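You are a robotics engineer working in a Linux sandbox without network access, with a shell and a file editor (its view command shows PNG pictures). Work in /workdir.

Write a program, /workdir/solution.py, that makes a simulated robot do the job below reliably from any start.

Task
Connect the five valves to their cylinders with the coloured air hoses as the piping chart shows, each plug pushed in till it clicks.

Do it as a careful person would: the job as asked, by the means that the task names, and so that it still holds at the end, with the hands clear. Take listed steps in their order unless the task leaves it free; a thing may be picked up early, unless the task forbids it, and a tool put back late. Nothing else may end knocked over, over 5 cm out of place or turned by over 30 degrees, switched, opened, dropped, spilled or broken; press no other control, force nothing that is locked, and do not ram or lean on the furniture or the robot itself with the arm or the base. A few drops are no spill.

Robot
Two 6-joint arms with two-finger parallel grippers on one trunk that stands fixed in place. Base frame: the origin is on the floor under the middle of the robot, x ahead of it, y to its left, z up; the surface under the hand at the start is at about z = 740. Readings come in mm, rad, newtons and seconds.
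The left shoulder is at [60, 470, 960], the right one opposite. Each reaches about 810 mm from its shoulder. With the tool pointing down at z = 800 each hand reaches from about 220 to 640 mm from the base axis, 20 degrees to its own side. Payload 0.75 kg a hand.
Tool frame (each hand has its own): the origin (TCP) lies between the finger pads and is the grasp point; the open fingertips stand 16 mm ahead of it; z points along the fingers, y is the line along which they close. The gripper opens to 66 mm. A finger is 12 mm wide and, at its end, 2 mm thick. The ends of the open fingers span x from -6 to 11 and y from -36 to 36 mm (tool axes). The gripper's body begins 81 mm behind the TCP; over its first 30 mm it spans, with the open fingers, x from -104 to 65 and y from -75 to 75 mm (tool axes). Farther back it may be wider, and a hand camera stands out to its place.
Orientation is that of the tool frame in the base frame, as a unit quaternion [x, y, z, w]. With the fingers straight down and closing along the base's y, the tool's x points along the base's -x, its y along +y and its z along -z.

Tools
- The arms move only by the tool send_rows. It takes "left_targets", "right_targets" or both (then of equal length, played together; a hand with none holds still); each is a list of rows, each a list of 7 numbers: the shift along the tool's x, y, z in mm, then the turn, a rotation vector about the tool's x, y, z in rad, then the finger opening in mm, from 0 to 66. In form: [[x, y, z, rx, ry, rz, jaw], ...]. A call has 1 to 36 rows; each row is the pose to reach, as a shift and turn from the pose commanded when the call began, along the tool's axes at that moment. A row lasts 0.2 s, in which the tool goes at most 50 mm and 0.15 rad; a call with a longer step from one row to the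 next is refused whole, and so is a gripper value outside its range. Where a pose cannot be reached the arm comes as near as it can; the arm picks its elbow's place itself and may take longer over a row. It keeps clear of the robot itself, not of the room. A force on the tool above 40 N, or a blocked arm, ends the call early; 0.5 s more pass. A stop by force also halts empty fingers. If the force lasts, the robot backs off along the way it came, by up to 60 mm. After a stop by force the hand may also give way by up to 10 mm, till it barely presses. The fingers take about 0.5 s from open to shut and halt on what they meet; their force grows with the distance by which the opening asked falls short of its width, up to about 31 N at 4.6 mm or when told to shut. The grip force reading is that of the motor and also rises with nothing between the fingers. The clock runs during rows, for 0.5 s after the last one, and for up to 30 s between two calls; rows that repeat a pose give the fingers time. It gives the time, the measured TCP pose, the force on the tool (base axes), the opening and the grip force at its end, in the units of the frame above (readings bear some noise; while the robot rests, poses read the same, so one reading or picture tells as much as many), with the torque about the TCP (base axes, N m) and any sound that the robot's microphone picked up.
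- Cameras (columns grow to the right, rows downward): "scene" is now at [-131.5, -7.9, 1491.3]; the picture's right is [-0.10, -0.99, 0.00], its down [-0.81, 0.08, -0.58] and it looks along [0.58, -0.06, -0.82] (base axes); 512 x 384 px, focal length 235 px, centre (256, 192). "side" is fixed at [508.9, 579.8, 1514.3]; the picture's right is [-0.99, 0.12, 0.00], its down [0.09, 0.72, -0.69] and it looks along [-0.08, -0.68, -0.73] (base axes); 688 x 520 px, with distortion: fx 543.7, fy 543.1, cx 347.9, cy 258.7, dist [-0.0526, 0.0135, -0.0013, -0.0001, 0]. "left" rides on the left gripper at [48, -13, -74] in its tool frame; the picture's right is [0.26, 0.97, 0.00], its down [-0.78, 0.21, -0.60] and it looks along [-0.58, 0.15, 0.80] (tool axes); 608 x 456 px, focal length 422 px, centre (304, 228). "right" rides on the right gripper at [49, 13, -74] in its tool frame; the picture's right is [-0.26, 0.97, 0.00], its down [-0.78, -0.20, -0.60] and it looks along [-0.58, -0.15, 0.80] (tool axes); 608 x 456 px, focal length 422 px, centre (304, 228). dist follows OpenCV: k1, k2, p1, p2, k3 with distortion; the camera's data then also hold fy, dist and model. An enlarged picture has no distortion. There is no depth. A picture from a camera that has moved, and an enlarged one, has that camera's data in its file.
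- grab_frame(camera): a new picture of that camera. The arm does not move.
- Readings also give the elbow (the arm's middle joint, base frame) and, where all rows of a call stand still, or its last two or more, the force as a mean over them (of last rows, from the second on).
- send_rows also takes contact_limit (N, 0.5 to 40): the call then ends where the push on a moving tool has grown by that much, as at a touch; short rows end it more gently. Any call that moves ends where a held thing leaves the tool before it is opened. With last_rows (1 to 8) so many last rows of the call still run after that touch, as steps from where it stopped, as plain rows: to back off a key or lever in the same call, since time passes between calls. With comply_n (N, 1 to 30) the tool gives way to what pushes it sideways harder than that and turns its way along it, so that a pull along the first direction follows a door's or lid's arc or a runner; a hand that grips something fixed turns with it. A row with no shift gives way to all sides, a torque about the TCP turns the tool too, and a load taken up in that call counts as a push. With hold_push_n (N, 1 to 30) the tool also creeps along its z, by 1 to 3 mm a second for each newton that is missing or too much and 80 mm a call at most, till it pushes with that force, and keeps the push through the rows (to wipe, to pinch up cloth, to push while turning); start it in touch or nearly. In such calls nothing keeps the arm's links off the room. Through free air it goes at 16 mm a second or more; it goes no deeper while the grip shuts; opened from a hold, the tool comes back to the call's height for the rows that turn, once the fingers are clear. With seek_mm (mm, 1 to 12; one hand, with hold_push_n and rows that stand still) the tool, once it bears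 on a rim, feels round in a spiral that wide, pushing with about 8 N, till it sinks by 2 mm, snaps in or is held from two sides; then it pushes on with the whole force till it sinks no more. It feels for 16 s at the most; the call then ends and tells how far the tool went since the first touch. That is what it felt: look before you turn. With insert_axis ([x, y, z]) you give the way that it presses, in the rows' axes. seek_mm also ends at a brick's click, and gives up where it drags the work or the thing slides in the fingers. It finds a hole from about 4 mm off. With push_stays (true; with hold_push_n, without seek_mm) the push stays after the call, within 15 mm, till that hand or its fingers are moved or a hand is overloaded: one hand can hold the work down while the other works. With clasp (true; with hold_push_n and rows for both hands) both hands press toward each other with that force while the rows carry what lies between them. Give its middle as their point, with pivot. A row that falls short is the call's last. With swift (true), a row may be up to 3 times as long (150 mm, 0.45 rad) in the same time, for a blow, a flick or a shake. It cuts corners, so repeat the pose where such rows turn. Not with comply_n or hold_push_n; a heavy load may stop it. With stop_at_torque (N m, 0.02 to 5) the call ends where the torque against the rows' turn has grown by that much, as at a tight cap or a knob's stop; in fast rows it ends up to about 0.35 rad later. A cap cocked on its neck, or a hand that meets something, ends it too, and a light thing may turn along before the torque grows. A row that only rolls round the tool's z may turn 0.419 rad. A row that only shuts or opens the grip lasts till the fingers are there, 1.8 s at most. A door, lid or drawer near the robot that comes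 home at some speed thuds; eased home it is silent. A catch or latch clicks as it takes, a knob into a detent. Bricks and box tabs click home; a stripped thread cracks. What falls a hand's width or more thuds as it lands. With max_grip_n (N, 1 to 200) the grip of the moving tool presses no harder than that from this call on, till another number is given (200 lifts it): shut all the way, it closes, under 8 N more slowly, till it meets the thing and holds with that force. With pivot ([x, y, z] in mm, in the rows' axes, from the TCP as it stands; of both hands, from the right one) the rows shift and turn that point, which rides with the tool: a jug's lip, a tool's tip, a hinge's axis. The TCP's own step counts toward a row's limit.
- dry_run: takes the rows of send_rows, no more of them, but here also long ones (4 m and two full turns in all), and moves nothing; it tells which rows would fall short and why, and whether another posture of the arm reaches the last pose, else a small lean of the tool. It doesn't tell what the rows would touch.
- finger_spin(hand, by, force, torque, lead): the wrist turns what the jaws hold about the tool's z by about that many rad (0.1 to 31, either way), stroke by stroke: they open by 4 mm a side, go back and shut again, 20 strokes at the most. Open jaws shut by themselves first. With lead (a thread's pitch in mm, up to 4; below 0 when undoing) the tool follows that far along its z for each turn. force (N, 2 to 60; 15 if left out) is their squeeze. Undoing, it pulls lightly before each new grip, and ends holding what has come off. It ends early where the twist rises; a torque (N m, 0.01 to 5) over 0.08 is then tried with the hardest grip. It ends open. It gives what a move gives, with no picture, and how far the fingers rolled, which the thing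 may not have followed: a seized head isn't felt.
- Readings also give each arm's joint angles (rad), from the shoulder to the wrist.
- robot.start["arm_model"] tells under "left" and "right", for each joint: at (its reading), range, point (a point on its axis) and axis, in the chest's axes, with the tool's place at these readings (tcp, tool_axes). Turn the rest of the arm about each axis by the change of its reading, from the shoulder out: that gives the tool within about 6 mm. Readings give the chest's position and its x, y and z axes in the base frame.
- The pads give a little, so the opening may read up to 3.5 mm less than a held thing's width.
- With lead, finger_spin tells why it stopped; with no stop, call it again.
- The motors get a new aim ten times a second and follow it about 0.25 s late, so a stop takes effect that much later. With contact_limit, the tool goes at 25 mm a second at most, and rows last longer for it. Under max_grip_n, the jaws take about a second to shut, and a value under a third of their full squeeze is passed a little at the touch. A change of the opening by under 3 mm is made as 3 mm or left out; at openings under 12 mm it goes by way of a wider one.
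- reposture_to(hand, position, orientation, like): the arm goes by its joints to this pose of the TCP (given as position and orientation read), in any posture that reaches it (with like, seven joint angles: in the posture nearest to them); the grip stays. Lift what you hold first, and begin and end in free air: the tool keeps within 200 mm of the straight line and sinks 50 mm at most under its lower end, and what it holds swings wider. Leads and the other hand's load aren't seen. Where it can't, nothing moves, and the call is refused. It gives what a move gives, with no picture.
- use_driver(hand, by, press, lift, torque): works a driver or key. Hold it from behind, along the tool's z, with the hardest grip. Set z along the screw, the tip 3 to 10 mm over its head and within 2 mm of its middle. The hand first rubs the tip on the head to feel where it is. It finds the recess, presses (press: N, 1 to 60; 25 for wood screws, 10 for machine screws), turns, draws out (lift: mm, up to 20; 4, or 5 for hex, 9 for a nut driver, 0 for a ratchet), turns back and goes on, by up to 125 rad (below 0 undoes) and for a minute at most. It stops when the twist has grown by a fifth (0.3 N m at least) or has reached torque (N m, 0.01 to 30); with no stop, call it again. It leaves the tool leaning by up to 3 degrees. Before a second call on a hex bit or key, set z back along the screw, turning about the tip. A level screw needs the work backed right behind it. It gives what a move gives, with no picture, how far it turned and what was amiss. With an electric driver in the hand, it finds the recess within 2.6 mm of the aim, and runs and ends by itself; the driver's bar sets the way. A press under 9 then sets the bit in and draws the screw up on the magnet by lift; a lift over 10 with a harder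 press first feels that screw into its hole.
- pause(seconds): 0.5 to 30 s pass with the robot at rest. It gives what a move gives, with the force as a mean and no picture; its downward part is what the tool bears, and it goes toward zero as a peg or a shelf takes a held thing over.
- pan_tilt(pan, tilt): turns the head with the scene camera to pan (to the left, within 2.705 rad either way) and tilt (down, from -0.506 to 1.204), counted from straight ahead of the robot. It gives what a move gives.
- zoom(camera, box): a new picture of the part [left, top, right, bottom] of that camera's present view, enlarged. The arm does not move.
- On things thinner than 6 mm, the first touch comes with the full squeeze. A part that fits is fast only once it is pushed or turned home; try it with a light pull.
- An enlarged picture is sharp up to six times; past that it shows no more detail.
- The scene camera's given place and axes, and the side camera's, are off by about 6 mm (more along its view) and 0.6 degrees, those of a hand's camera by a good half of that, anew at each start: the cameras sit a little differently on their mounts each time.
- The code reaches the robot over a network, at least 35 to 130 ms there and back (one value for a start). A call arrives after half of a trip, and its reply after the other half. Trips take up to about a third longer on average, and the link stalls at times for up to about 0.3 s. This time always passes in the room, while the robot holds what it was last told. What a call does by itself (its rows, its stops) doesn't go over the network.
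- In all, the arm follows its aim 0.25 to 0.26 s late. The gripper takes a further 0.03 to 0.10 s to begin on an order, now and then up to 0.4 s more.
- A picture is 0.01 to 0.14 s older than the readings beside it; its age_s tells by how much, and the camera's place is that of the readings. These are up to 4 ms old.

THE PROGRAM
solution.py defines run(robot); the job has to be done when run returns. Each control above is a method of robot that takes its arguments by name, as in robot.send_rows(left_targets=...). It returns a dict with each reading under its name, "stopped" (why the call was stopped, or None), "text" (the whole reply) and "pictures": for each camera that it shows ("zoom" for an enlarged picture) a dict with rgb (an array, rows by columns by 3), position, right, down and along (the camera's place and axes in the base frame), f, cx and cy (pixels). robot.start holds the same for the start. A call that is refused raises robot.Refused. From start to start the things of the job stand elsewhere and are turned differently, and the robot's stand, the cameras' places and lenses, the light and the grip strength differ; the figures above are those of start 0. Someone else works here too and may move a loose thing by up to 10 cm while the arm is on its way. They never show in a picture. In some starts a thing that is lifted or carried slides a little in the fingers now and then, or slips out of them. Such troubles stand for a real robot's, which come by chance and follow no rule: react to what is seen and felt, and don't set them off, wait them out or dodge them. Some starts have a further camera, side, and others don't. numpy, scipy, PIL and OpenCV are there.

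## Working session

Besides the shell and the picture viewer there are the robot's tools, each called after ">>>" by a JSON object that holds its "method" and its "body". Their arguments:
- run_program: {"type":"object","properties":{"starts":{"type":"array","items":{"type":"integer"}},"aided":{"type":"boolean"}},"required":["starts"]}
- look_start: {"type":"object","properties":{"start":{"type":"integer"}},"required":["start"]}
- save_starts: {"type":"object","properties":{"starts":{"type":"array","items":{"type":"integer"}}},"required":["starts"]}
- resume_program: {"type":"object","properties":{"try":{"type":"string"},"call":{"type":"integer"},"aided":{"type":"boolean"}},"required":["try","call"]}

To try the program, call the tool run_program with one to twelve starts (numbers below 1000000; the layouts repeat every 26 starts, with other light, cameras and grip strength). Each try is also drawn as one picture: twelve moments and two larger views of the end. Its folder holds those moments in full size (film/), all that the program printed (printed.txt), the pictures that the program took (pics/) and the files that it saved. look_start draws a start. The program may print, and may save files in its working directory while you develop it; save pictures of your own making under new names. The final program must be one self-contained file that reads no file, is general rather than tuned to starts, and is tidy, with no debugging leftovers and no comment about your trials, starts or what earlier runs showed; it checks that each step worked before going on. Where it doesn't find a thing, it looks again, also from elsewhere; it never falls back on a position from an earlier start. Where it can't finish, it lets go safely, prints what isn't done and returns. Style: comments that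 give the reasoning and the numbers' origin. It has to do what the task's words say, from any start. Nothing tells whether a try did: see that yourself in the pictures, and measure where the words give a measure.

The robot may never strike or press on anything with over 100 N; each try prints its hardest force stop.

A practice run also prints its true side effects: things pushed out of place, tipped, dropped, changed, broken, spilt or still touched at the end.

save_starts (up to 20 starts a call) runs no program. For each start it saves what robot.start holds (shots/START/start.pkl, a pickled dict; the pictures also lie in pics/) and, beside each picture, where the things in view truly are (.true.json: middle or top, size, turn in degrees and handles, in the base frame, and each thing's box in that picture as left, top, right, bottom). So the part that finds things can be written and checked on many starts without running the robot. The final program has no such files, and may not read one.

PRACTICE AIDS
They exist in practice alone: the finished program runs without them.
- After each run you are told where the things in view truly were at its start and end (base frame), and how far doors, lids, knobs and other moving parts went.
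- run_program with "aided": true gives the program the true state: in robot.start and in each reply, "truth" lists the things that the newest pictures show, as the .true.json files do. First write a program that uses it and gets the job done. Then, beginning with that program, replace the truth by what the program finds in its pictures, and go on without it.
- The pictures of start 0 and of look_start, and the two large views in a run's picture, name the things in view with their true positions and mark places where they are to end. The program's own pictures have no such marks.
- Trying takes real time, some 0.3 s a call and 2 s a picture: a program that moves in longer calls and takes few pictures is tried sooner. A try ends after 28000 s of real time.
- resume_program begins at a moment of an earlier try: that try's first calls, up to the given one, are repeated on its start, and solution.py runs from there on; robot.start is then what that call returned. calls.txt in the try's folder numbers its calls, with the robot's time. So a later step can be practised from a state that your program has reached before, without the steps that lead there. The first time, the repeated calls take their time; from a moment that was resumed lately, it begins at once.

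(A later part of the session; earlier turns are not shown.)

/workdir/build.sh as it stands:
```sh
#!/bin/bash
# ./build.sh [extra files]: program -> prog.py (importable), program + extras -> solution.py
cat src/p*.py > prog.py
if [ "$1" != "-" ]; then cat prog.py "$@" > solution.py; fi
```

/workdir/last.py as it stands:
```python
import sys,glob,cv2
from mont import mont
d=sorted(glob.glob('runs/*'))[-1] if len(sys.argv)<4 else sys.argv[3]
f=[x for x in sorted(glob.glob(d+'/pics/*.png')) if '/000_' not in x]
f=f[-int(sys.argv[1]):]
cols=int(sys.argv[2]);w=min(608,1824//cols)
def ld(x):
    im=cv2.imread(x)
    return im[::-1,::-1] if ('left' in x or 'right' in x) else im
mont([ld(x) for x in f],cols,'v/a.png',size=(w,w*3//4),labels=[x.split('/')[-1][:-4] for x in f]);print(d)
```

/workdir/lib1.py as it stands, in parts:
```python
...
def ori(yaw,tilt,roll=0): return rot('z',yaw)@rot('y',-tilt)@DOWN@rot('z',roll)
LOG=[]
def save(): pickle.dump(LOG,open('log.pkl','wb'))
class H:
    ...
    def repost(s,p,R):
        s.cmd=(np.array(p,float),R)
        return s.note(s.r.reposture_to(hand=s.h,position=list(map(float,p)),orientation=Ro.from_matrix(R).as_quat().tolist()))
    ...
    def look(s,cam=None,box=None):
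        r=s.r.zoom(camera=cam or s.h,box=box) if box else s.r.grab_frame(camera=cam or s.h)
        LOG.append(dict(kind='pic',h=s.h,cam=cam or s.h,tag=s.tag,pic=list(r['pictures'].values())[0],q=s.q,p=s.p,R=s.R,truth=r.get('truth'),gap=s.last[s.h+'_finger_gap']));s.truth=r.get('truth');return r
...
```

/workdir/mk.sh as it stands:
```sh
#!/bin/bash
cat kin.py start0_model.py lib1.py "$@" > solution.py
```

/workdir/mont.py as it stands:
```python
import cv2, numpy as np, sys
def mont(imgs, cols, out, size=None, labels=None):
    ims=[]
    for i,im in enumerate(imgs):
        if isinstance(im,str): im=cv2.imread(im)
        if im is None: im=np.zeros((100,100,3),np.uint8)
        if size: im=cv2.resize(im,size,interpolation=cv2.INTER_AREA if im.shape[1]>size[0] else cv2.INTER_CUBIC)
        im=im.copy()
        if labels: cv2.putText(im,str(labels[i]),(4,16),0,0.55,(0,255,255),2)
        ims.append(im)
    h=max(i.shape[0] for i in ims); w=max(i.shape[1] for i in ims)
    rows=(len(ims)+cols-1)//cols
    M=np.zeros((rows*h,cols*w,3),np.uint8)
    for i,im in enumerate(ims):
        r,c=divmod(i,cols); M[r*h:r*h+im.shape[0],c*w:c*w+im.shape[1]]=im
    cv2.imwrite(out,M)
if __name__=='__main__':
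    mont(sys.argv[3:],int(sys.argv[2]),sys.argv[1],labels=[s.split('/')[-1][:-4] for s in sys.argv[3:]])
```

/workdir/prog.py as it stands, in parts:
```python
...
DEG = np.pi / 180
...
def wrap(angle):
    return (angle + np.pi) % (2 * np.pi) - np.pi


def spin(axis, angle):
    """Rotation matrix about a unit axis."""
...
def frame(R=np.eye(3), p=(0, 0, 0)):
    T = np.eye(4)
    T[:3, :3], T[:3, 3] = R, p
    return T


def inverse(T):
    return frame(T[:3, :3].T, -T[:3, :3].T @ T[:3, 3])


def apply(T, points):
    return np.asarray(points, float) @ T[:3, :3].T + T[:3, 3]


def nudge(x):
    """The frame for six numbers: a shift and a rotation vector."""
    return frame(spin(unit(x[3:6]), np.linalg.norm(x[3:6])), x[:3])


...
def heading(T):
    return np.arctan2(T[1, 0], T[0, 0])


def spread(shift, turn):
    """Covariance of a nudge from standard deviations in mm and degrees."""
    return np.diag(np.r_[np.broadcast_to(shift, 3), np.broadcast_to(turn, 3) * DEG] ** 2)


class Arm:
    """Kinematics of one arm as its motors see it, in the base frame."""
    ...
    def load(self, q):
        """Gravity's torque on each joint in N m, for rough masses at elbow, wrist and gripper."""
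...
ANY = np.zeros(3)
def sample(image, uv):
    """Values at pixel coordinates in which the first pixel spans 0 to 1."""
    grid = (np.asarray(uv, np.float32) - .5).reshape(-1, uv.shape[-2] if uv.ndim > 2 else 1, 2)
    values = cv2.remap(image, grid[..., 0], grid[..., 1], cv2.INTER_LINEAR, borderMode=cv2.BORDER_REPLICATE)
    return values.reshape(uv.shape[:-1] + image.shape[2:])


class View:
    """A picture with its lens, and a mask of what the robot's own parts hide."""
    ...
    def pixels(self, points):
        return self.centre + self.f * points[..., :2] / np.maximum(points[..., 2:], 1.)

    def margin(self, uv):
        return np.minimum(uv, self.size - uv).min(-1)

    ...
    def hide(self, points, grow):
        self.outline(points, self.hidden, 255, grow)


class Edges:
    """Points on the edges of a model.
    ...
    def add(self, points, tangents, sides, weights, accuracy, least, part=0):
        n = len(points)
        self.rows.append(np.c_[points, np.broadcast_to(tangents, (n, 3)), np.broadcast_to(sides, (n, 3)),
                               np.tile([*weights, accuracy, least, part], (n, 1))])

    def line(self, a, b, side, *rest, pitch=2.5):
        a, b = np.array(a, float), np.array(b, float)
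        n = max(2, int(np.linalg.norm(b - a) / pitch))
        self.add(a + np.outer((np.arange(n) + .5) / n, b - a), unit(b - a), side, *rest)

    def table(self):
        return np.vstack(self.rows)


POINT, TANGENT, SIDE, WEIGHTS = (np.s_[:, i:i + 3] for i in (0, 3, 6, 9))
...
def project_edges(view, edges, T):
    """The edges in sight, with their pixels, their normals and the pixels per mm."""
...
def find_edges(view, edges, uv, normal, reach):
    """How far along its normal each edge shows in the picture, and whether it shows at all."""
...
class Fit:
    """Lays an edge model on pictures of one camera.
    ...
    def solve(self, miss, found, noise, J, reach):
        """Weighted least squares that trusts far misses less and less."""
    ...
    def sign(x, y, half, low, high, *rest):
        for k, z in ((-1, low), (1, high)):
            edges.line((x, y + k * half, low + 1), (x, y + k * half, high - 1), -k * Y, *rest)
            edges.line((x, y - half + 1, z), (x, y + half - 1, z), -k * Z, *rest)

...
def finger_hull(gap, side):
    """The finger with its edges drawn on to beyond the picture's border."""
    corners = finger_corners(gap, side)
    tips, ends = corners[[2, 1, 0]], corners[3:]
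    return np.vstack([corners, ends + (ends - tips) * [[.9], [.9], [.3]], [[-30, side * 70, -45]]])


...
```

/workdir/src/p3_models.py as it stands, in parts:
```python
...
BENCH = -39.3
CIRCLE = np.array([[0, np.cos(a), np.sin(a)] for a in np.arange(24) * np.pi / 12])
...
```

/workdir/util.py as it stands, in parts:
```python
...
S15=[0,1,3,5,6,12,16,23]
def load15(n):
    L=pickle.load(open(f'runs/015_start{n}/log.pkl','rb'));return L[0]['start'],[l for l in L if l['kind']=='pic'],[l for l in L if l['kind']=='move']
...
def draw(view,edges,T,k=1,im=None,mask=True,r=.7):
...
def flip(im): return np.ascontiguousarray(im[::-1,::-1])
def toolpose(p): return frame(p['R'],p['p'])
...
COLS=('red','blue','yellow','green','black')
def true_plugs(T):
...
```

```bash
cd /workdir && cat >> src/p3_models.py <<'E'


# A plug's frame has x toward the tip and its origin in the middle of its 45 mm.
TIP, GRIP, SLEEVE = 22.5, -8., 8.
G = dict(r=8., shoulder=-18.5, end=-22.5, end_r=5.3, hex0=2.5, hex1=9.5, hex_r=9.24, nip=3., tip=22.5)
HOSE_LENGTH = 453.  # between the plugs' middles
# Colour weights that rise from bench, steel or finger to the sleeve.
COLOURS = {'red': (1, -.6, -.4), 'blue': (-.5, -.5, 1), 'yellow': (.6, .4, -1), 'green': (-1.2, 1.5, -.3),
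           'black': (0, -.7, -.3)}


def plug_edges(eye, colour, G=G):
    """Outline of the sleeve (part 1), the hexagon (part 2) and, where it shows, the nipple (part 3)."""
    edges, tint, around = Edges(), COLOURS[colour], np.cross(X, CIRCLE)
    aside = np.hypot(eye[1], eye[2]) + 1e-6
    toward = eye * (0, 1, 1) / aside

    def flanks(radius, first, last, *rest):
        graze = min(radius / aside, 1)
        for k in (-1, 1):
            out = graze * toward + k * np.sqrt(1 - graze ** 2) * np.cross(X, toward)
            edges.line(first * X + radius * out, last * X + radius * out, -out, *rest, pitch=1.3)

    flanks(G['r'], G['shoulder'] + 1, G['hex0'] - 2, tint, .1, .08, 1)
    # The sleeve ends in a cone: its wide rim is the outline where the cone faces the eye, else its narrow one.
    slope = (G['r'] - G['end_r']) / (G['shoulder'] - G['end'])
    wall = CIRCLE @ eye - G['r']
    cone = wall - slope * (eye[0] - G['shoulder'])
    rim = (wall < 0) & (cone > 0)
    edges.add(G['shoulder'] * X + G['r'] * CIRCLE[rim], around[rim], -CIRCLE[rim], tint, .1, .08, 1)
    rim = (cone * (G['end'] - eye[0]) < 0) & (abs(CIRCLE @ toward) < .7)
    edges.add(G['end'] * X + G['end_r'] * CIRCLE[rim], around[rim], X, tint, .3, .08, 1)
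    corners = G['hex_r'] * CIRCLE[::4]
    faces = CIRCLE[2::4] @ eye - SLEEVE > .1 * np.linalg.norm(eye)
    for i in range(6):
        a, b = corners[i], corners[(i + 1) % 6]
        if faces[i]:
            edges.line(a + G['hex0'] * X, b + G['hex0'] * X, -X, tint, .15, .08, 2, pitch=1.3)
            edges.line(a + G['hex1'] * X, b + G['hex1'] * X, -X, ANY, .1, .06, 2, pitch=1.3)
        if faces[i] or faces[i - 1]:
            edges.line(a + G['hex0'] * X, a + G['hex1'] * X, np.cross(X, a) - a, ANY, .1, .06, 2, pitch=1.6)
    bare = G['hex1'] + 1 + max(0, (G['hex1'] - eye[0]) / aside) * 9
    if bare < TIP - 3:
        flanks(G['nip'], bare, TIP - 1, ANY, .2, .1, 3)
    return edges.table()


def likeness(rgb, bench):
    """How much each pixel looks like each hose, 0 to 1, by colour ratios that the bench's green calibrates."""
    r, g, b = np.moveaxis(np.log((rgb + 10) / (np.float32(bench) + 10)), -1, 0)
    u, v = g - r, g - b
    # In (u, v) the bench is at 0, 0; grey -0.26, -0.14; red -1.2, -0.1; blue 0, -0.7;
    # yellow -0.4, 1; green 0.55, 0.3. Black is a grey half as bright as the bench.
    above = lambda value, low, high: np.clip((value - low) / (high - low), 0, 1)
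    return {'red': above(u, -.5, -.8) * above(v, .45, .25),
            'blue': above(v, -.28, -.42) * above(u, -.3, -.15),
            'yellow': above(v, .4, .6) * above(abs(u + .4), .35, .22),
            'green': above(u, .15, .3) * above(v, -.05, .05),
            'black': above(g, -.25, -.45) * above(u, -.06, -.14) * above(u, -.5, -.4) * above(abs(v + .12), .22, .15)}


def bench_colour(view, T):
    """The median colour of the bench in front of the rack, or None if too little of it shows."""
    points = apply(T, np.mgrid[-260:-10:5, -400:330:5, BENCH:BENCH + 1].reshape(3, -1).T)
    uv = view.pixels(points)
    seen = (points[:, 2] > 30) & (view.margin(uv) > 2) & (sample(view.hidden, uv) == 0)
    return np.median(sample(view.rgb, uv[seen]), 0) if seen.sum() > 40 else None


def score_plugs(view, T, like, places, yaws):
    """Scores lying plugs: colour on the sleeve and the hose's stub, none beside or ahead. Best is 1.4.

    Gives (score, plug frame) for the places that have the colour, each at its best heading.
    """
    uv = view.pixels(apply(T, places))
    places = places[(view.margin(uv) > 6) & (sample(like, uv) > .5)][:3000]
    if not len(places):
        return []
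    axis = np.c_[np.cos(yaws), np.sin(yaws), 0 * yaws][None]
    ray = places - inverse(T)[:3, 3]
    ray = (ray / np.linalg.norm(ray, axis=1, keepdims=True))[:, None]
    side = np.cross(axis, ray)
    sine = np.linalg.norm(side, axis=-1, keepdims=True)
    # Seen aslant, the sleeve's round ends cover this much more of its axis.
    side, overhang = side / sine, SLEEVE * np.sqrt(1 - np.minimum(sine, 1) ** 2) / sine

    def mean(alongs, acrosses):
        total = 0
        for along, across in itertools.product(alongs, acrosses):
            uv = view.pixels(apply(T, places[:, None] + along * axis + across * side))
            total = total + np.where(sample(view.hidden, uv) > 0, .5, sample(like, uv))
        return total / len(alongs) / len(acrosses)

    score = (mean((-8, -3, 3, 8), (-5.5, 0, 5.5)) - .6 * mean((-8, 0, 8), (-11, 11))
             - .5 * mean((14 + overhang, 18 + overhang), (-4, 0, 4)) - .4 * mean((-18 - overhang,), (-7.5, 7.5))
             + .4 * mean((-17 - overhang, -23 - overhang), (0,)))
    best = score.argmax(1)
    return [(score[i, best[i]], frame(spin(Z, yaws[best[i]]), places[i] - GRIP * axis[0, best[i]]))
            for i in np.argsort(-score.max(1))[:400]]


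def fit_plug(views, colour, T, prior, reaches, rolls=(0, 15, 30, 45)):
    """Fits a plug near T (plug to camera), from several rolls of its hexagon."""
    fits = [Fit(views, lambda eye: plug_edges(eye, colour), lambda x: T @ nudge([*x[:3], 0, *x[4:]]) @ frame(spin(X, x[3] + roll * DEG)),
                prior, reaches) for roll in rolls]
    return max(fits, key=lambda fit: fit.share + fit.met[fit.parts == 2].sum() / 100)
E
./build.sh -; cat > t3.py <<'E'
from util import *
RK=pickle.load(open('racks15.pkl','rb'));OUT=pickle.load(open('cal15.pkl','rb'));ims=[];ALL=[]
for n in S15:
    st,P,_=load15(n);rack,cam=RK[n];TP=[(c,inverse(rack)@F) for c,F in true_plugs(P[0]['truth'])]
    V=[View(p['pic']) for p in P[1:3]];T=inverse(cam);t=time.time();found={c:[] for c in COLS}
    places=np.mgrid[-330:-5:2,-520:480:2,BENCH+8:BENCH+9].reshape(3,-1).T
    for v in V:
        L=likeness(v.rgb,bench_colour(v,T))
        for c in COLS:
            core=sample(cv2.blur(L[c],(7,7)),v.pixels(apply(T,places[:30000])));
            big=cv2.blur(L[c],(21,21));sm=cv2.blur(L[c],(9,9));ok=np.concatenate([sample(((sm>.75)&(big<.8)).astype('f'),v.pixels(apply(T,p))) for p in np.array_split(places,4)])>.5
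            found[c]+=[(s,F,v) for s,F in score_plugs(v,T,L[c],places[ok],np.arange(0,360,6)*DEG)]
    s=f'{n} t={time.time()-t:.1f} '
    for c in COLS:
        top=[]
        for sc,F,v in sorted(found[c],key=lambda a:-a[0]):
            if all(np.linalg.norm(F[:3,3]-G_[:3,3])>25 for _,G_,_ in top) and len(top)<3: top.append((sc,F,v))
        s+=f'\n  {c}: '
        for sc,F,v in top:
            tr=min((G_ for k,G_ in TP if k==c),key=lambda G_:np.linalg.norm(G_[:3,3]-F[:3,3]))
            f=fit_plug([v],c,T@F,spread([3,3,1],[15,3,8]),[3,2,2],(0,30));F2=cam@f.pose
            s+=f'{sc:.2f}/{f.share:.2f} {(F2[:3,3]-tr[:3,3]).round()} {wrap(heading(F)-heading(tr))/DEG:.0f} {wrap(heading(F2)-heading(tr))/DEG:.0f} | '
            if sc>.8: ALL.append((n,c,F2))
    print(s)
pickle.dump(ALL,open('plugs15.pkl','wb'))
E
python3 t3.py
```

```text
0 t=0.4 
  red: 1.40/0.66 [-7.  4. -0.] -2 2 | 1.40/0.65 [-5.  5. -0.] -2 -0 | 0.92/0.23 [ -7. -26.  -0.] 160 163 | 
  blue: 1.40/0.56 [-7.  3. -0.] -3 -1 | 1.40/0.65 [-5.  4. -0.] -3 -2 | 0.95/0.17 [ 3. 31. -0.] 153 158 | 
  yellow: 1.40/0.53 [-8.  3. -0.] 3 3 | 1.40/0.61 [-6.  5. -0.] -3 -8 | 0.95/0.28 [-13. -24.   0.] 159 160 | 
  green: 1.40/0.55 [-6.  2. -0.] -2 -6 | 1.40/0.62 [-5.  6. -0.] -2 2 | 0.93/0.26 [-13.  34.  -0.] -152 -155 | 
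  black: 1.32/0.24 [-3. -3.  0.] 2 -1 | 1.21/0.28 [-4.  7.  0.] -4 -8 | 1.14/0.19 [-4. 27. -0.] 158 161 | 
1 t=0.7 
  red: 1.40/0.53 [-9.  0.  1.] -1 -1 | 1.40/0.65 [-12.   4.   1.] 1 -1 | 1.01/0.27 [-18. -23.   1.] 155 156 | 
  blue: 1.40/0.50 [-8.  2.  0.] -3 -1 | 1.40/0.71 [-11.   3.  -0.] -3 1 | 0.99/0.25 [-17.  27.  -0.] -153 -148 | 
  yellow: 1.40/0.65 [-9.  0.  0.] -3 -1 | 1.40/0.56 [-12.   3.  -0.] -3 -1 | 0.94/0.29 [-17.  28.   0.] -159 -161 | 
  green: 1.40/0.69 [-10.   1.  -0.] 2 -1 | 1.40/0.64 [-12.   4.   0.] -1 3 | 0.92/0.25 [ -9. -32.  -0.] 158 164 | 
  black: 1.37/0.27 [-10.   1.  -0.] 6 7 | 1.23/0.64 [-11.   1.  -0.] -3 2 | 1.18/0.25 [-7. 25. -0.] 156 162 | 
3 t=0.7 
  red: 1.40/0.75 [-8. -1. -0.] -6 -4 | 1.40/0.59 [-8. -3. -0.] -0 -0 | 0.94/0.24 [-13.  31.  -0.] -156 -158 | 
  blue: 1.40/0.62 [-8. -2. -0.] 1 0 | 1.40/0.59 [-9. -0. -0.] -5 -6 | 0.94/0.20 [-11. -32.  -0.] 157 157 | 
  yellow: 1.40/0.55 [-10.  -3.   0.] 5 3 | 1.40/0.62 [-10.   0.   0.] -1 -1 | 0.87/0.13 [-1. 29.  0.] 155 159 | 
  green: 1.40/0.57 [-8. -0.  1.] 1 -2 | 0.99/0.32 [-10.  24.   1.] -149 -149 | 0.84/0.26 [ -82. -163.  -45.] 20 28 | 
  black: 1.38/0.61 [-8. -0. -0.] -3 -0 | 1.32/0.64 [-8. -2.  1.] 5 2 | 1.08/0.29 [-19.  22.  -0.] -159 -161 | 
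5 t=0.8 
  red: 1.40/0.70 [-14.  -4.  -0.] -0 2 | 1.40/0.59 [-14.  -2.  -0.] -6 -8 | 0.95/0.26 [-19. -29.  -0.] 156 152 | 
  blue: 1.40/0.56 [-12.  -4.   1.] -0 1 | 1.40/0.75 [-11.  -3.   0.] -6 -3 | 1.02/0.33 [-18. -27.   1.] 156 154 | 
  yellow: 1.40/0.68 [-14.  -4.  -0.] 2 4 | 1.40/0.54 [-13.  -1.  -0.] -0 0 | 0.94/0.31 [-18.  22.   0.] -156 -155 | 
  green: 1.40/0.64 [-11.  -4.   0.] -3 -1 | 1.40/0.60 [-13.  -1.  -0.] 2 2 | 0.94/0.19 [-4. 24.  0.] 152 150 | 
  black: 1.34/0.52 [-13.  -8.   1.] -0 -2 | 1.32/0.59 [-14.  -4.   1.] 3 -1 | 1.12/0.35 [-9. 19.  1.] 162 165 | 
6 t=0.6 
  red: 1.40/0.69 [-4. -4.  1.] 2 3 | 1.40/0.64 [-2. -1. -0.] -0 0 | 0.94/0.24 [-5. 25.  0.] 156 156 | 
  blue: 1.40/0.53 [-1. -4. -0.] -1 -0 | 1.39/0.29 [-1. -8.  0.] 3 1 | 1.07/0.26 [ 3. 19. -0.] 159 163 | 
  yellow: 1.40/0.53 [-4. -4. -0.] 3 -0 | 1.40/0.66 [-3. -1.  1.] 1 1 | 0.94/0.19 [-11.  27.   1.] -155 -157 | 
  green: 1.40/0.56 [-3.  0.  1.] 8 5 | 1.40/0.45 [-3. -3.  1.] 10 7 | 1.00/0.39 [-6. 25.  1.] -148 -153 | 
  black: 1.35/0.56 [-1. -2. -0.] 3 4 | 1.27/0.42 [-3.  3. -0.] 3 0 | 1.15/0.29 [  3. -24.  -0.] -159 -164 | 
12 t=0.7 
  red: 1.40/0.57 [-9. -3. -0.] 1 0 | 1.40/0.67 [-11.  -1.  -0.] -2 -1 | 0.93/0.22 [ -8. -32.   0.] 157 164 | 
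  blue: 1.40/0.55 [-8. -2. -0.] 3 1 | 1.40/0.45 [-11.  -3.  -0.] 1 -1 | 1.01/0.22 [-8. 22. -0.] 157 159 | 
  yellow: 1.40/0.62 [-9. -4.  0.] -4 -3 | 1.40/0.67 [-12.  -1.  -0.] 5 2 | 0.94/0.19 [-17. -30.   0.] 158 161 | 
  green: 1.40/0.54 [-9. -4.  0.] 5 5 | 1.40/0.61 [-12.  -1.  -0.] -1 -1 | 1.02/0.29 [-15.  23.   0.] -151 -150 | 
  black: 1.38/0.53 [-12.  -2.   1.] -0 -4 | 1.37/0.64 [-8. -3. -0.] -6 -2 | 1.00/0.12 [ -3. -27.  -0.] -150 -155 | 
16 t=0.8 
  red: 1.40/0.64 [ 1. -4. -0.] -0 1 | 1.40/0.64 [ 2. -1. -0.] -0 -0 | 0.99/0.36 [ -3. -26.  -0.] 156 158 | 
  blue: 1.40/0.67 [ 2. -2.  0.] 1 -1 | 1.40/0.72 [ 1. -1. -0.] -5 -5 | 0.98/0.31 [-4. 23.  0.] -161 -166 | 
  yellow: 1.40/0.63 [ 1. -4. -0.] 1 0 | 1.40/0.56 [-1. -1. -0.] -5 -9 | 0.93/0.21 [ 5. 27.  0.] 157 153 | 
  green: 1.40/0.58 [ 1. -3. -0.] -3 -1 | 1.40/0.67 [ 1. -1. -0.] -3 -4 | 0.94/0.25 [-6. 27.  0.] -159 -161 | 
  black: 1.34/0.68 [-0. -1. -0.] -6 -6 | 1.28/0.63 [ 2. -3. -0.] -3 1 | 1.10/0.31 [  6. -24.   0.] -165 -166 | 
23 t=0.5 
  red: 1.40/0.58 [-5.  1. -0.] 2 1 | 1.40/0.62 [-0.  2. -0.] -3 -2 | 0.93/0.29 [-13. -26.   0.] 158 161 | 
  blue: 1.40/0.64 [-4. -0.  0.] 4 3 | 1.40/0.67 [-0.  1. -0.] 1 -2 | 0.95/0.21 [ -6. -28.   0.] 160 164 | 
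  yellow: 1.40/0.62 [-0.  3.  1.] -6 -5 | 1.40/0.53 [-6.  0.  1.] 3 3 | 0.95/0.30 [-13.  28.   1.] -156 -152 | 
  green: 1.40/0.70 [-2.  4.  1.] -1 0 | 1.40/0.51 [-4. -1.  1.] -1 -5 | 0.93/0.20 [ 1. 32.  1.] 155 160 | 
  black: 1.35/0.49 [ 0.  3. -0.] 3 1 | 1.22/0.40 [-4.  5. -0.] 2 -1 | 1.10/0.29 [ 0. 26. -0.] 159 165 | 
```

```bash
cd /workdir && cat > t4.py <<'E'
from util import *
import prog
RK=pickle.load(open('racks15.pkl','rb'));OUT=pickle.load(open('cal15.pkl','rb'));ALL=pickle.load(open('plugs15.pkl','rb'));ims=[];OBS=[]
for n in S15:
    seen=[]
    for _,c,F in [a for a in ALL if a[0]==n]:
        if any(k==c and np.linalg.norm(apply(F,GRIP*X)-apply(G_,GRIP*X))<25 for k,G_ in seen): continue
        seen.append((c,F))
        for h in('left','right'):
            for w in OUT[n,h]['views'][1:]:
                if w['share']<.7: continue
                v=w['view'];T=Fit([v],rack_edges,lambda e:nudge(e)@w['T'],spread(8,2),[4,2,2]).pose if 'T2' not in w else w['T2'];w['T2']=T
                p=apply(T@F,np.array([[-22,0,0],[22,0,0.]]));uv=v.pixels(p)
                if p[:,2].max()>230 or v.margin(uv).min()<15 or sample(v.hidden,uv).any(): continue
                b=bench_colour(v,T);L=likeness(v.rgb,b)[c]
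                pl=apply(F,GRIP*X)+np.mgrid[-20:21:1.5,-20:21:1.5,0:1].reshape(3,-1).T
                r=score_plugs(v,T,L,pl,heading(F)+np.arange(-24,25,4)*DEG)
                if not r: print(n,c,'none');continue
                sc,F1=r[0];f=fit_plug([v],c,T@F1,spread([3,3,3],[10,4,8]),[8,5,3,2,2]);F2=inverse(T)@f.pose
                OBS.append((v,c,f.pose,f.share))
                print(n,h,c,f'd={p[0,2]:.0f} {sc:.2f} {f.share:.2f}',F2[:3,3]-F[:3,3],'%.1f %.1f'%(wrap(heading(F2)-heading(F))/DEG,np.arcsin(F2[2,0])/DEG),'roll %.0f'%(np.arctan2(F2[2,1],F2[2,2])/DEG)) if f.share<.6 or len(OBS)%4==0 else 0
                if p[:,2].mean()<170 or c=='black':
                    im=draw(v,lambda e:plug_edges(e,c),f.pose,3,r=1.2);u0=(uv.mean(0)*3).astype(int);im=np.pad(im,((200,200),(200,200),(0,0)));ims.append(flip(im[u0[1]+80:u0[1]+320,u0[0]+20:u0[0]+380]))
pickle.dump(OBS,open('pobs.pkl','wb'));print(len(OBS),len(ims));mont(ims[:25],5,'v/a.png')
E
python3 t4.py
```

```text
1 left yellow d=209 1.40 0.44 [-1.87 -6.45 -0.83] 4.0 0.3 roll 20
1 right green d=230 1.40 0.51 [ 3.34 -0.72 -1.34] -1.4 1.2 roll 7
3 right red d=162 1.40 0.57 [ 3.11 -2.49 -3.46] -0.9 1.8 roll -5
3 left red d=169 1.40 0.50 [ 5.51  1.98 -2.71] -5.7 1.7 roll -7
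3 right green d=189 0.78 0.22 [-17.66  -9.57  -0.64] -23.4 5.0 roll 20
5 left blue d=195 1.40 0.48 [-0.57  1.33 -2.38] -0.7 1.9 roll 26
5 left blue d=199 1.40 0.27 [ 1.3  -4.5   0.03] -4.0 1.5 roll 14
5 left yellow d=184 1.40 0.44 [-2.41 -6.26  0.75] 2.6 1.1 roll 33
5 left green d=151 1.40 0.44 [-3.37  0.03 -0.71] 12.3 -0.7 roll 17
5 right green d=210 1.40 0.65 [-0.39 -0.67  0.36] -2.2 2.2 roll 19
6 left red d=197 1.40 0.59 [ 1.43 -0.45 -1.58] 1.4 1.5 roll -5
6 right yellow d=166 1.40 0.37 [-1.46 -1.86  1.24] -2.2 1.5 roll 29
12 right red d=215 1.40 0.60 [-1.22 -0.33 -0.16] 5.2 -1.4 roll 28
16 left red d=183 1.40 0.52 [-0.79 -0.11 -0.06] 0.1 1.7 roll 7
23 right black d=212 1.32 0.28 [ 3.43 -4.85  0.  ] -1.8 1.3 roll -1
18 4
```

View /workdir/v/a.png

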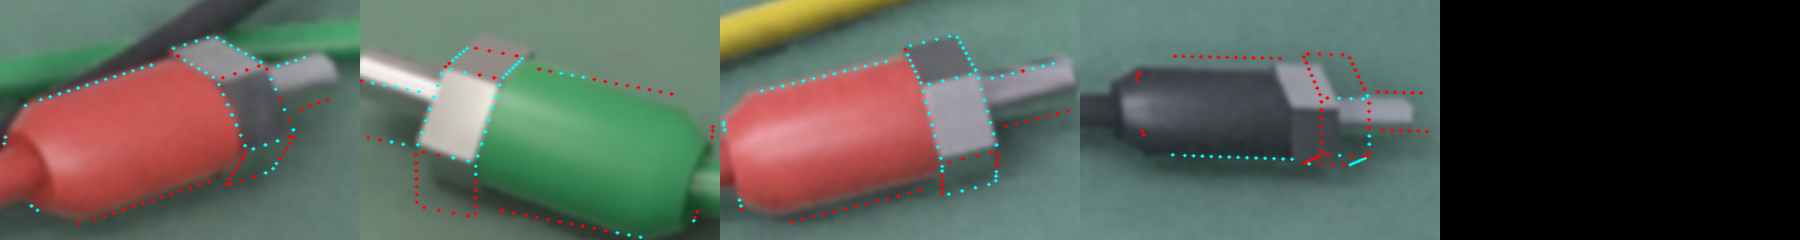

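```bash
cd /workdir && cat > e8.py <<'E'
def box(pic,P,w):
    d=np.array(P)-pic['position'];u=pic['cx']+pic['f']*(d@pic['right'])/(d@pic['along']);v=pic['cy']+pic['f']*(d@pic['down'])/(d@pic['along'])
    k=w*pic['f']/(d@pic['along'])/2
    return [int(u-k),int(v-.75*k),int(u+k),int(v+.75*k)]
def run(robot):
    L=H(robot,'left');R=H(robot,'right');LOG.append(dict(kind='start',start=robot.start))
    for b,s,poses,boxes in((L,1,[((380,120,830),0,38)],[[[470,90,608,194]]]),(R,-1,[((330,-290,880),30,20)],[[[330,160,470,265],[290,100,430,205],[20,60,160,165]]])):
        for (p,y,t),bs in zip(poses,boxes):
            b.repost([p[0],p[1]-20*(s>0),p[2]],ori(y,t));b.look()
            for x in bs: b.look(None,x)
        b.repost([330,s*430,1000],ori(-s*10,10))
    r=robot.pan_tilt(pan=-.05,tilt=.85);pic=L.look('scene')['pictures']['scene']
    save()
E
./mk.sh e8.py
```

```text
(no output)
```

>>> {"method": "run_program", "body": {"starts": [3], "aided": true}}

```text
start 3: the program ran to its end; ended at 9 s after 12 calls; force stops 0; side effects: none; picture: runs/016_start3/film.png
truly, at the start (base frame, mm): red air hose middle [419.0, -26.0, 745.0]; red hose plug middle [423.0, 201.0, 748.0], turned 177.0 degrees; red hose plug middle [415.0, -252.0, 748.0], turned -57.0 degrees; blue air hose middle [322.0, -205.0, 745.0]; blue hose plug middle [304.0, 21.0, 748.0], turned 5.0 degrees; blue hose plug middle [341.0, -431.0, 748.0], turned -176.0 degrees; yellow air hose middle [493.0, 5.0, 745.0]; yellow hose plug middle [507.0, 231.0, 748.0], turned 174.0 degrees; yellow hose plug middle [481.0, -222.0, 748.0], turned 176.0 degrees; black air hose middle [394.0, -125.0, 746.0]; black hose plug middle [343.0, 95.0, 747.0], turned -166.0 degrees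; black hose plug middle [449.0, -345.0, 748.0], turned 7.0 degrees; green air hose middle [464.0, -158.0, 750.0]; green hose plug middle [544.0, 45.0, 793.0], turned 29.0 degrees; green hose plug middle [400.0, -374.0, 747.0], turned 167.0 degrees
truly, at the end (base frame, mm): red air hose middle [419.0, -26.0, 745.0]; red hose plug middle [423.0, 201.0, 748.0], turned 177.0 degrees; red hose plug middle [415.0, -252.0, 748.0], turned -57.0 degrees; blue air hose middle [322.0, -205.0, 745.0]; blue hose plug middle [304.0, 21.0, 748.0], turned 5.0 degrees; blue hose plug middle [341.0, -431.0, 748.0], turned -176.0 degrees; yellow air hose middle [493.0, 5.0, 745.0]; yellow hose plug middle [507.0, 231.0, 748.0], turned 174.0 degrees; yellow hose plug middle [481.0, -222.0, 748.0], turned 176.0 degrees; black air hose middle [394.0, -125.0, 746.0]; black hose plug middle [343.0, 95.0, 747.0], turned -166.0 degrees; black hose plug middle [449.0, -345.0, 748.0], turned 7.0 degrees; green air hose middle [464.0, -158.0, 750.0]; green hose plug middle [544.0, 45.0, 793.0], turned 29.0 degrees; green hose plug middle [400.0, -374.0, 747.0], turned 167.0 degrees; red tape gun middle [459.0, 377.0, 769.0], turned 5.0 degrees
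```

```bash
cd /workdir && python3 last.py 7 3
```

```text
runs/016_start3
```

View /workdir/v/a.png

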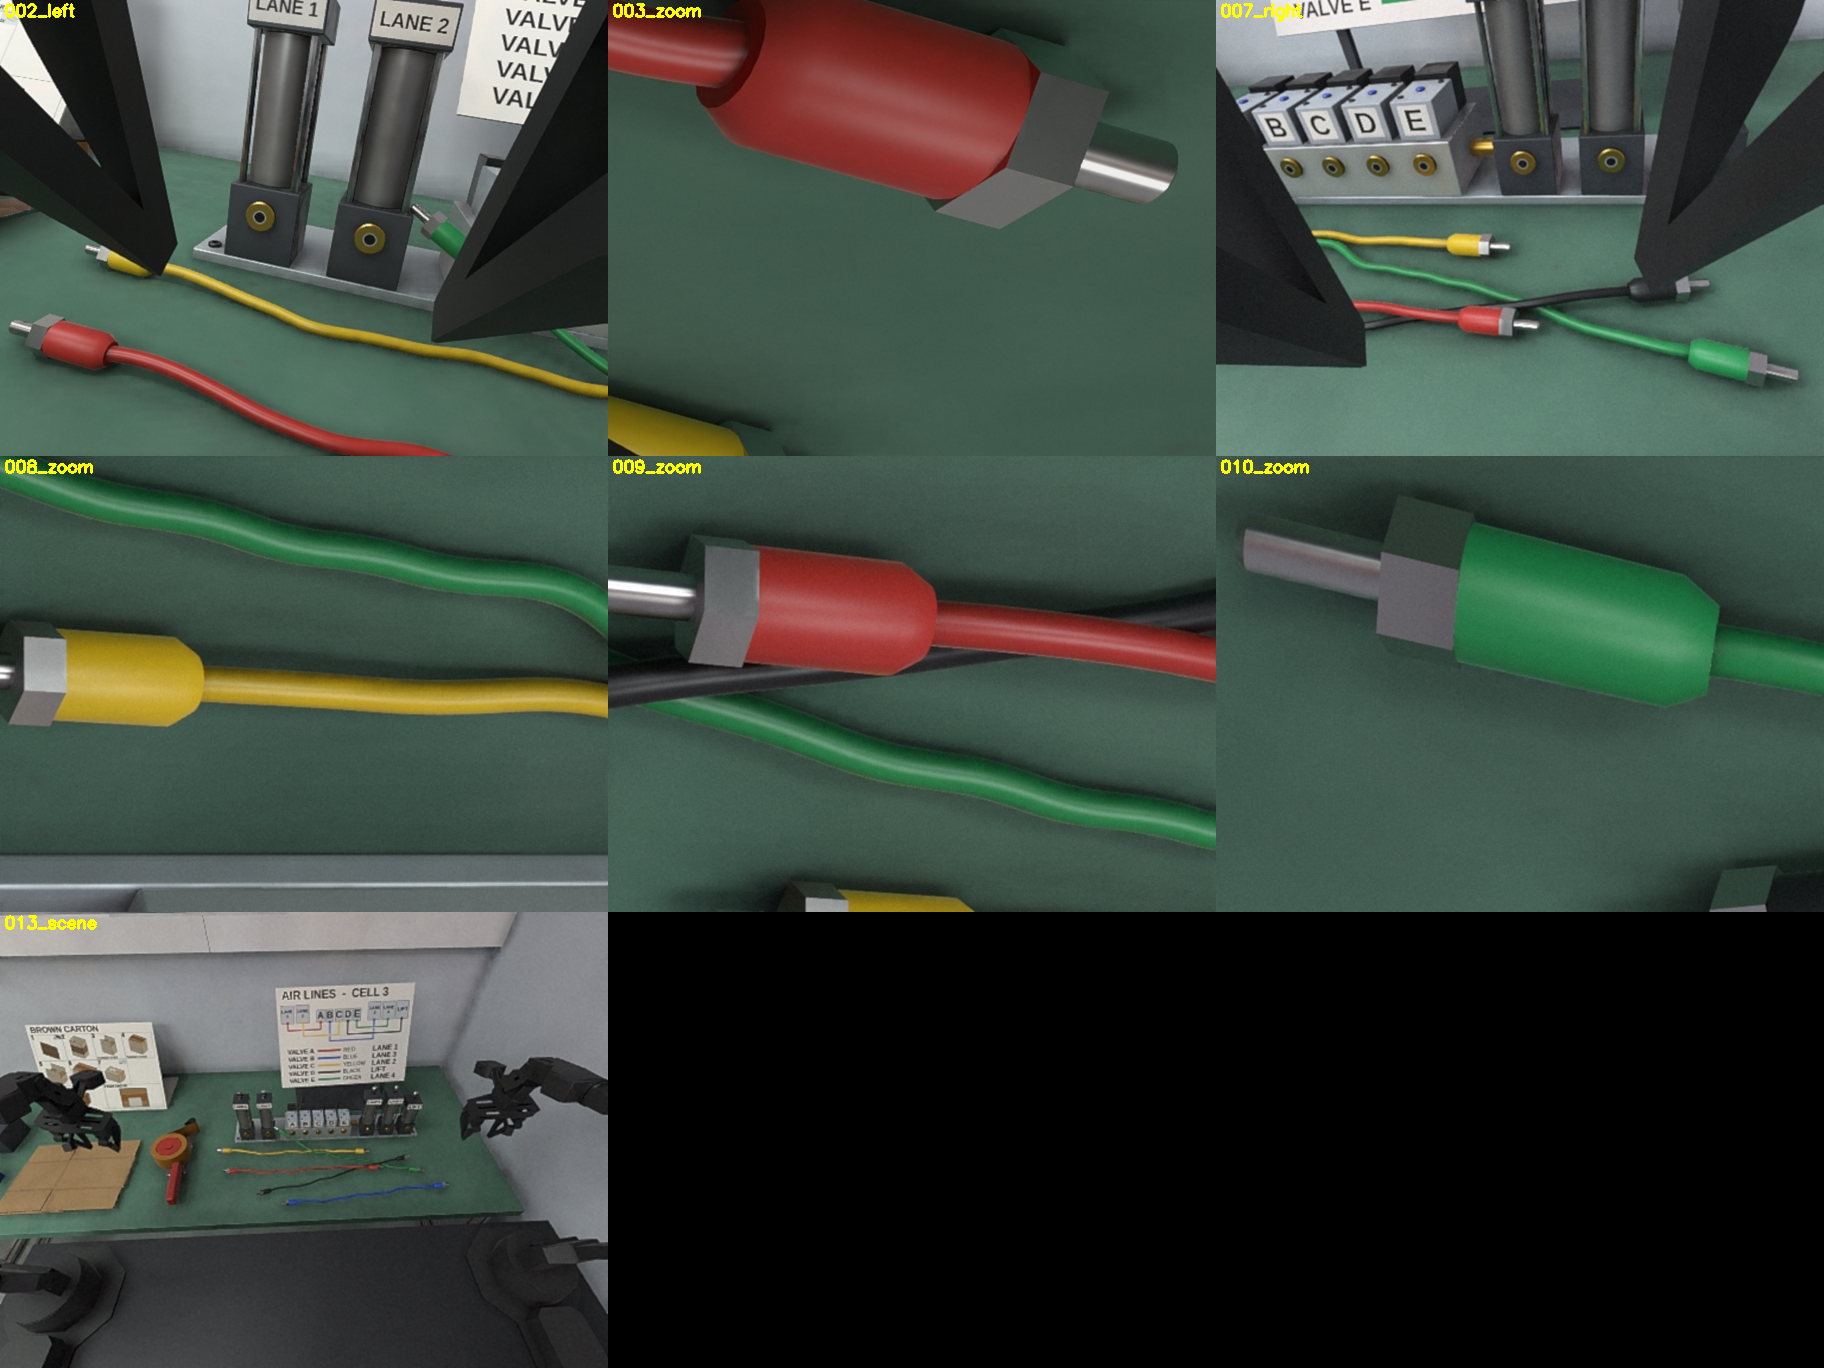

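```bash
cd /workdir && cat > t4.py <<'E'
from util import *
import prog
RK=pickle.load(open('racks15.pkl','rb'));OUT=pickle.load(open('cal15.pkl','rb'));ALL=pickle.load(open('plugs15.pkl','rb'))
L=pickle.load(open('runs/016_start3/log.pkl','rb'));P=[l for l in L if l['kind']=='pic'];rack=RK[3][0]
G0=dict(r=7.,shoulder=-18.5,end=-22.5,end_r=4.7,hex0=2.5,hex1=9.5,hex_r=8.08,nip=2.5,tip=22.5);names=list(G0)[:-1];g=np.array([G0[k] for k in names]);ims=[]
def edges(eye,c,g):
    E=plug_edges(eye,c,dict(zip(names,g)));e=Edges();e.rows=[E]
    a=np.cross(X,CIRCLE);ok=(CIRCLE@eye)>.3*np.hypot(*eye[1:])
    e.add(g[-1+0]*CIRCLE[ok]+21.9*X,a[ok],-X,ANY,.2,.1,3);return e.table()
for i0,h,k,zs in((0,'left',4,[(1,'red',200)]),(2,'right',3,[(3,'yellow',-150),(4,'red',-170),(5,'green',-290)])):
    v=View(P[i0]['pic']);Tc=OUT[3,h]['mount']
    for s in(-1,1): v.hide(apply(Tc,finger_hull(66,s)),5)
    w=OUT[3,h]['views'][k];T=Tc@inverse(toolpose(P[i0]))@w['tool']@inverse(Tc)@w['T']
    f=Fit([v],rack_edges,lambda x:nudge(x)@T,spread(8,2),[10,6,4,2,2]);T=f.pose;print(f.share)
    for j,c,y in zs:
        F=min([a[2] for a in ALL[::-1] if a[0]==3 and a[1]==c and abs(heading(a[2])-np.sign(y)*np.pi/2)<.6],key=lambda F:abs(F[1,3]-y));z=View(P[j]['pic'])
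        Lk=likeness(v.rgb,bench_colour(v,T))[c];pl=apply(F,GRIP*X)*[1,1,0]+np.mgrid[-15:16:.7,-15:16:.7,0:1].reshape(3,-1).T+(BENCH+8)*Z
        r=score_plugs(v,T,Lk,pl,heading(F)+np.arange(-24,25,3)*DEG);F1=r[0][1]
        prog.G.update(G0);f=fit_plug([v],c,T@F1,spread([3,3,.3],[10,2,8]),[8,5,3,2,2]);T1=f.pose
        gg=g.copy()
        for reach in(16,12,8,6,4,3,3):
            eye=inverse(T1)[:3,3];E0=edges(eye,c,gg);E=E0.copy();E[:,14]=np.arange(len(E));E,uv,n,sc=project_edges(z,E,T1);d,fo=find_edges(z,E,uv,n,reach);idx=E[:,14].astype(int)
            J=[((z.pixels(apply(T1@nudge(e),E[POINT]))-uv)*n).sum(1)/1e-4 for e in np.eye(6)*1e-4]
            for e in np.eye(len(g))*1e-4:
                E1=edges(eye,c,gg+e);J.append(((z.pixels(apply(T1,E1[idx,:3]))-uv)*n).sum(1)/1e-4 if len(E1)==len(E0) else 0*d)
            J=np.array(J).T;wt=fo/(1+(d/(reach/3))**2)**2
            up=(inverse(T)@T1)[2,:3];Pm=np.diag(1/np.r_[3,3,3,.2,.05,.1,1,1,.001,1,1,1,1,1]**2);Pm[:3,:3]+=np.outer(up,up)*400
            dx=np.linalg.solve(J.T@(wt[:,None]*J)+Pm,J.T@(wt*d));T1=T1@nudge(dx[:6]);gg+=dx[6:]
        print(c,dict(zip(names,gg.round(2))),(inverse(T)@T1)[:3,3]);ims.append(draw(z,lambda e:edges(e,c,gg),T1,1,r=1.5))
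mont(ims,2,'v/a.png')
E
python3 t4.py | sed 's/np.float64//g'
```

```text
0.9829931972789115
red {'r': (7.33), 'shoulder': (-18.28), 'end': (-22.5), 'end_r': (4.97), 'hex0': (2.11), 'hex1': (9.11), 'hex_r': (8.48), 'nip': (2.96)} [-116.95  279.25  -31.2 ]
0.9687964338781575
yellow {'r': (7.34), 'shoulder': (-18.5), 'end': (-22.5), 'end_r': (4.94), 'hex0': (2.52), 'hex1': (9.65), 'hex_r': (8.52), 'nip': (2.5)} [ -58.94 -140.95  -31.28]
red {'r': (7.45), 'shoulder': (-18.5), 'end': (-22.5), 'end_r': (3.34), 'hex0': (2.5), 'hex1': (10.97), 'hex_r': (8.96), 'nip': (1.79)} [-124.24 -164.06  -31.29]
green {'r': (7.34), 'shoulder': (-18.37), 'end': (-22.5), 'end_r': (5.32), 'hex0': (1.89), 'hex1': (8.96), 'hex_r': (8.51), 'nip': (2.99)} [-139.86 -293.54  -31.13]
```

View /workdir/v/a.png

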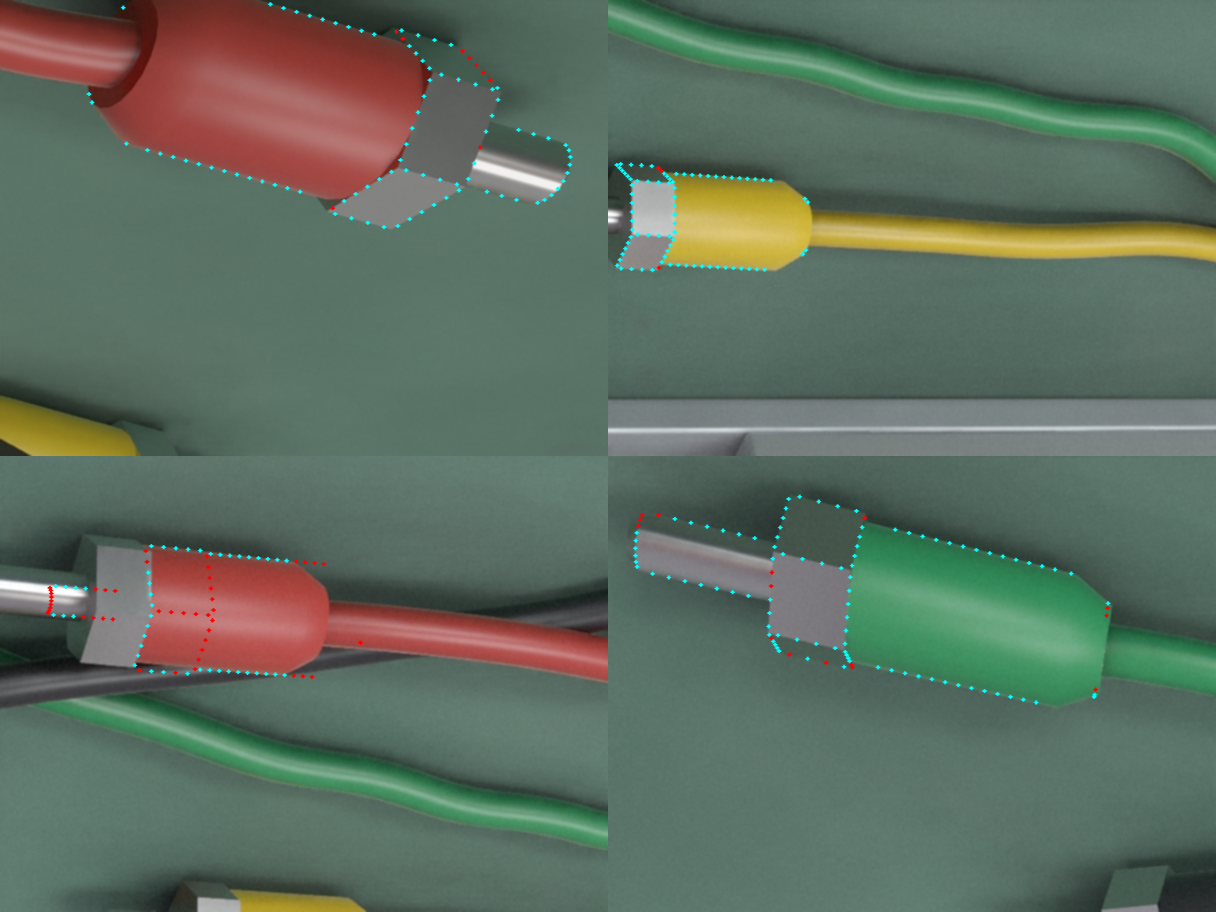

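```bash
cd /workdir && cat > t5.py <<'E'
from util import *
rows=[]
for n in S15:
    st,P,Mv=load15(n)
    for h in('left','right'):
        A=Arm(st,h);q0=np.array(st[h+'_joint angles'])[Arm.JOINTS]
        for m in Mv:
            if m['h']!=h: continue
            if m['qc'] is not None and not m['stop']: rows.append((n,h,m['qc']-m['q'],m['q']-q0,A.load(m['q']),m['q'],m['tag']))
            q0=m['q']
lag=np.array([r[2] for r in rows])*1e3;d=np.array([r[3] for r in rows]);ld=np.array([r[4] for r in rows]);print(len(rows))
for j in range(6):
    for s in(-1,1):
        k=(s*d[:,j]>.05)&(abs(lag[:,j])<80);Am=np.c_[np.ones(k.sum()),ld[k,j]];c=np.linalg.lstsq(Am,lag[k,j],rcond=None)[0]
        print(j,s,k.sum(),'mean %.1f'%lag[k,j].mean(),c,'res %.1f'%np.std(lag[k,j]-Am@c),'load',ld[k,j].min().round(2),ld[k,j].max().round(2))
for n in S15:
    for h in('left','right'):
        k=np.array([r[0]==n and r[1]==h for r in rows]);print(n,h,[ (np.median(lag[k&(d[:,j]<-.05),j]).round(),np.median(lag[k&(d[:,j]>.05),j]).round()) for j in range(6)])
print(A.range)
E
python3 t5.py 2>/dev/null| sed 's/np.float64//g'
```

```text
192
0 -1 67 mean -2.4 [-2.45  0.  ] res 2.1 load 0.0 0.0
0 1 53 mean 1.6 [1.63 0.  ] res 1.7 load 0.0 0.0
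1 -1 87 mean -22.5 [-5.44 -3.09] res 2.9 load 3.44 10.0
1 1 81 mean -4.1 [ 4.19 -1.07] res 2.1 load 5.28 10.32
2 -1 69 mean -14.9 [-1.62 -3.6 ] res 2.7 load 3.04 4.05
2 1 89 mean 1.4 [ 3.77 -0.64] res 3.8 load 1.98 4.56
3 -1 46 mean -7.8 [ -4.11 -13.88] res 4.4 load 0.16 0.3
3 1 52 mean 2.4 [ 2.49 -1.19] res 2.7 load -0.01 0.3
4 -1 105 mean -3.8 [-4.14 -6.21] res 3.0 load -0.45 0.28
4 1 86 mean 6.0 [ 4.36 -5.32] res 4.0 load -0.45 -0.1
5 -1 77 mean -3.3 [  -3.66 -407.3 ] res 4.3 load -0.0 0.0
5 1 76 mean 4.6 [    2.55 -1889.59] res 4.7 load -0.0 0.0
0 left [((-3.0), (2.0)), ((-18.0), (-5.0)), ((-14.0), (1.0)), ((-5.0), (2.0)), ((-3.0), (6.0)), ((-4.0), (7.0))]
0 right [((-3.0), (3.0)), ((-24.0), (-2.0)), ((-14.0), (3.0)), ((-8.0), (2.0)), ((-6.0), (4.0)), ((-2.0), (6.0))]
1 left [((-3.0), (1.0)), ((-21.0), (-3.0)), ((-17.0), (1.0)), ((-10.0), (3.0)), ((-5.0), (3.0)), ((-10.0), (2.0))]
1 right [((-4.0), (1.0)), ((-21.0), (-5.0)), ((-13.0), (0.0)), ((-8.0), (3.0)), ((-6.0), (3.0)), ((-5.0), (1.0))]
3 left [((-2.0), (-0.0)), ((-19.0), (-4.0)), ((-15.0), (2.0)), ((-6.0), (1.0)), ((-6.0), (3.0)), ((-0.0), (3.0))]
3 right [((-4.0), (2.0)), ((-19.0), (-3.0)), ((-17.0), (3.0)), ((-8.0), (5.0)), ((-5.0), (3.0)), ((-6.0), (4.0))]
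5 left [((-2.0), (1.0)), ((-20.0), (-4.0)), ((-15.0), (-1.0)), ((-6.0), (-0.0)), ((-3.0), (4.0)), ((1.0), (0.0))]
5 right [((-2.0), (2.0)), ((-20.0), (-5.0)), ((-15.0), (1.0)), ((-5.0), (1.0)), ((-4.0), (8.0)), ((-2.0), (4.0))]
6 left [((-3.0), (1.0)), ((-21.0), (-6.0)), ((-14.0), (1.0)), ((-5.0), (0.0)), ((-4.0), (7.0)), ((-5.0), (1.0))]
6 right [((-3.0), (3.0)), ((-23.0), (-2.0)), ((-13.0), (0.0)), ((-4.0), (2.0)), ((-4.0), (4.0)), ((-3.0), (3.0))]
12 left [((-4.0), (1.0)), ((-24.0), (-4.0)), ((-16.0), (1.0)), ((-7.0), (4.0)), ((-4.0), (6.0)), ((-3.0), (4.0))]
12 right [((-1.0), (2.0)), ((-25.0), (-5.0)), ((-16.0), (2.0)), ((-15.0), (1.0)), ((-3.0), (5.0)), ((-2.0), (7.0))]
16 left [((-4.0), (2.0)), ((-19.0), (-3.0)), ((-16.0), (-0.0)), ((-9.0), (5.0)), ((-2.0), (5.0)), ((-1.0), (5.0))]
16 right [((-0.0), (3.0)), ((-19.0), (-3.0)), ((-14.0), (1.0)), ((-8.0), (3.0)), ((-2.0), (5.0)), ((-4.0), (5.0))]
23 left [((-3.0), (2.0)), ((-24.0), (-4.0)), ((-17.0), (1.0)), ((-3.0), (4.0)), ((-5.0), (8.0)), ((-6.0), (3.0))]
23 right [((-2.0), (1.0)), ((-19.0), (-5.0)), ((-14.0), (3.0)), ((-8.0), (4.0)), ((-4.0), (8.0)), ((-5.0), (2.0))]
[[-3.05  3.05]
 [-1.82  1.22]
 [ 0.03  3.11]
 [-3.05  3.05]
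 [-1.83  2.2 ]
 [-3.05  3.05]]
```

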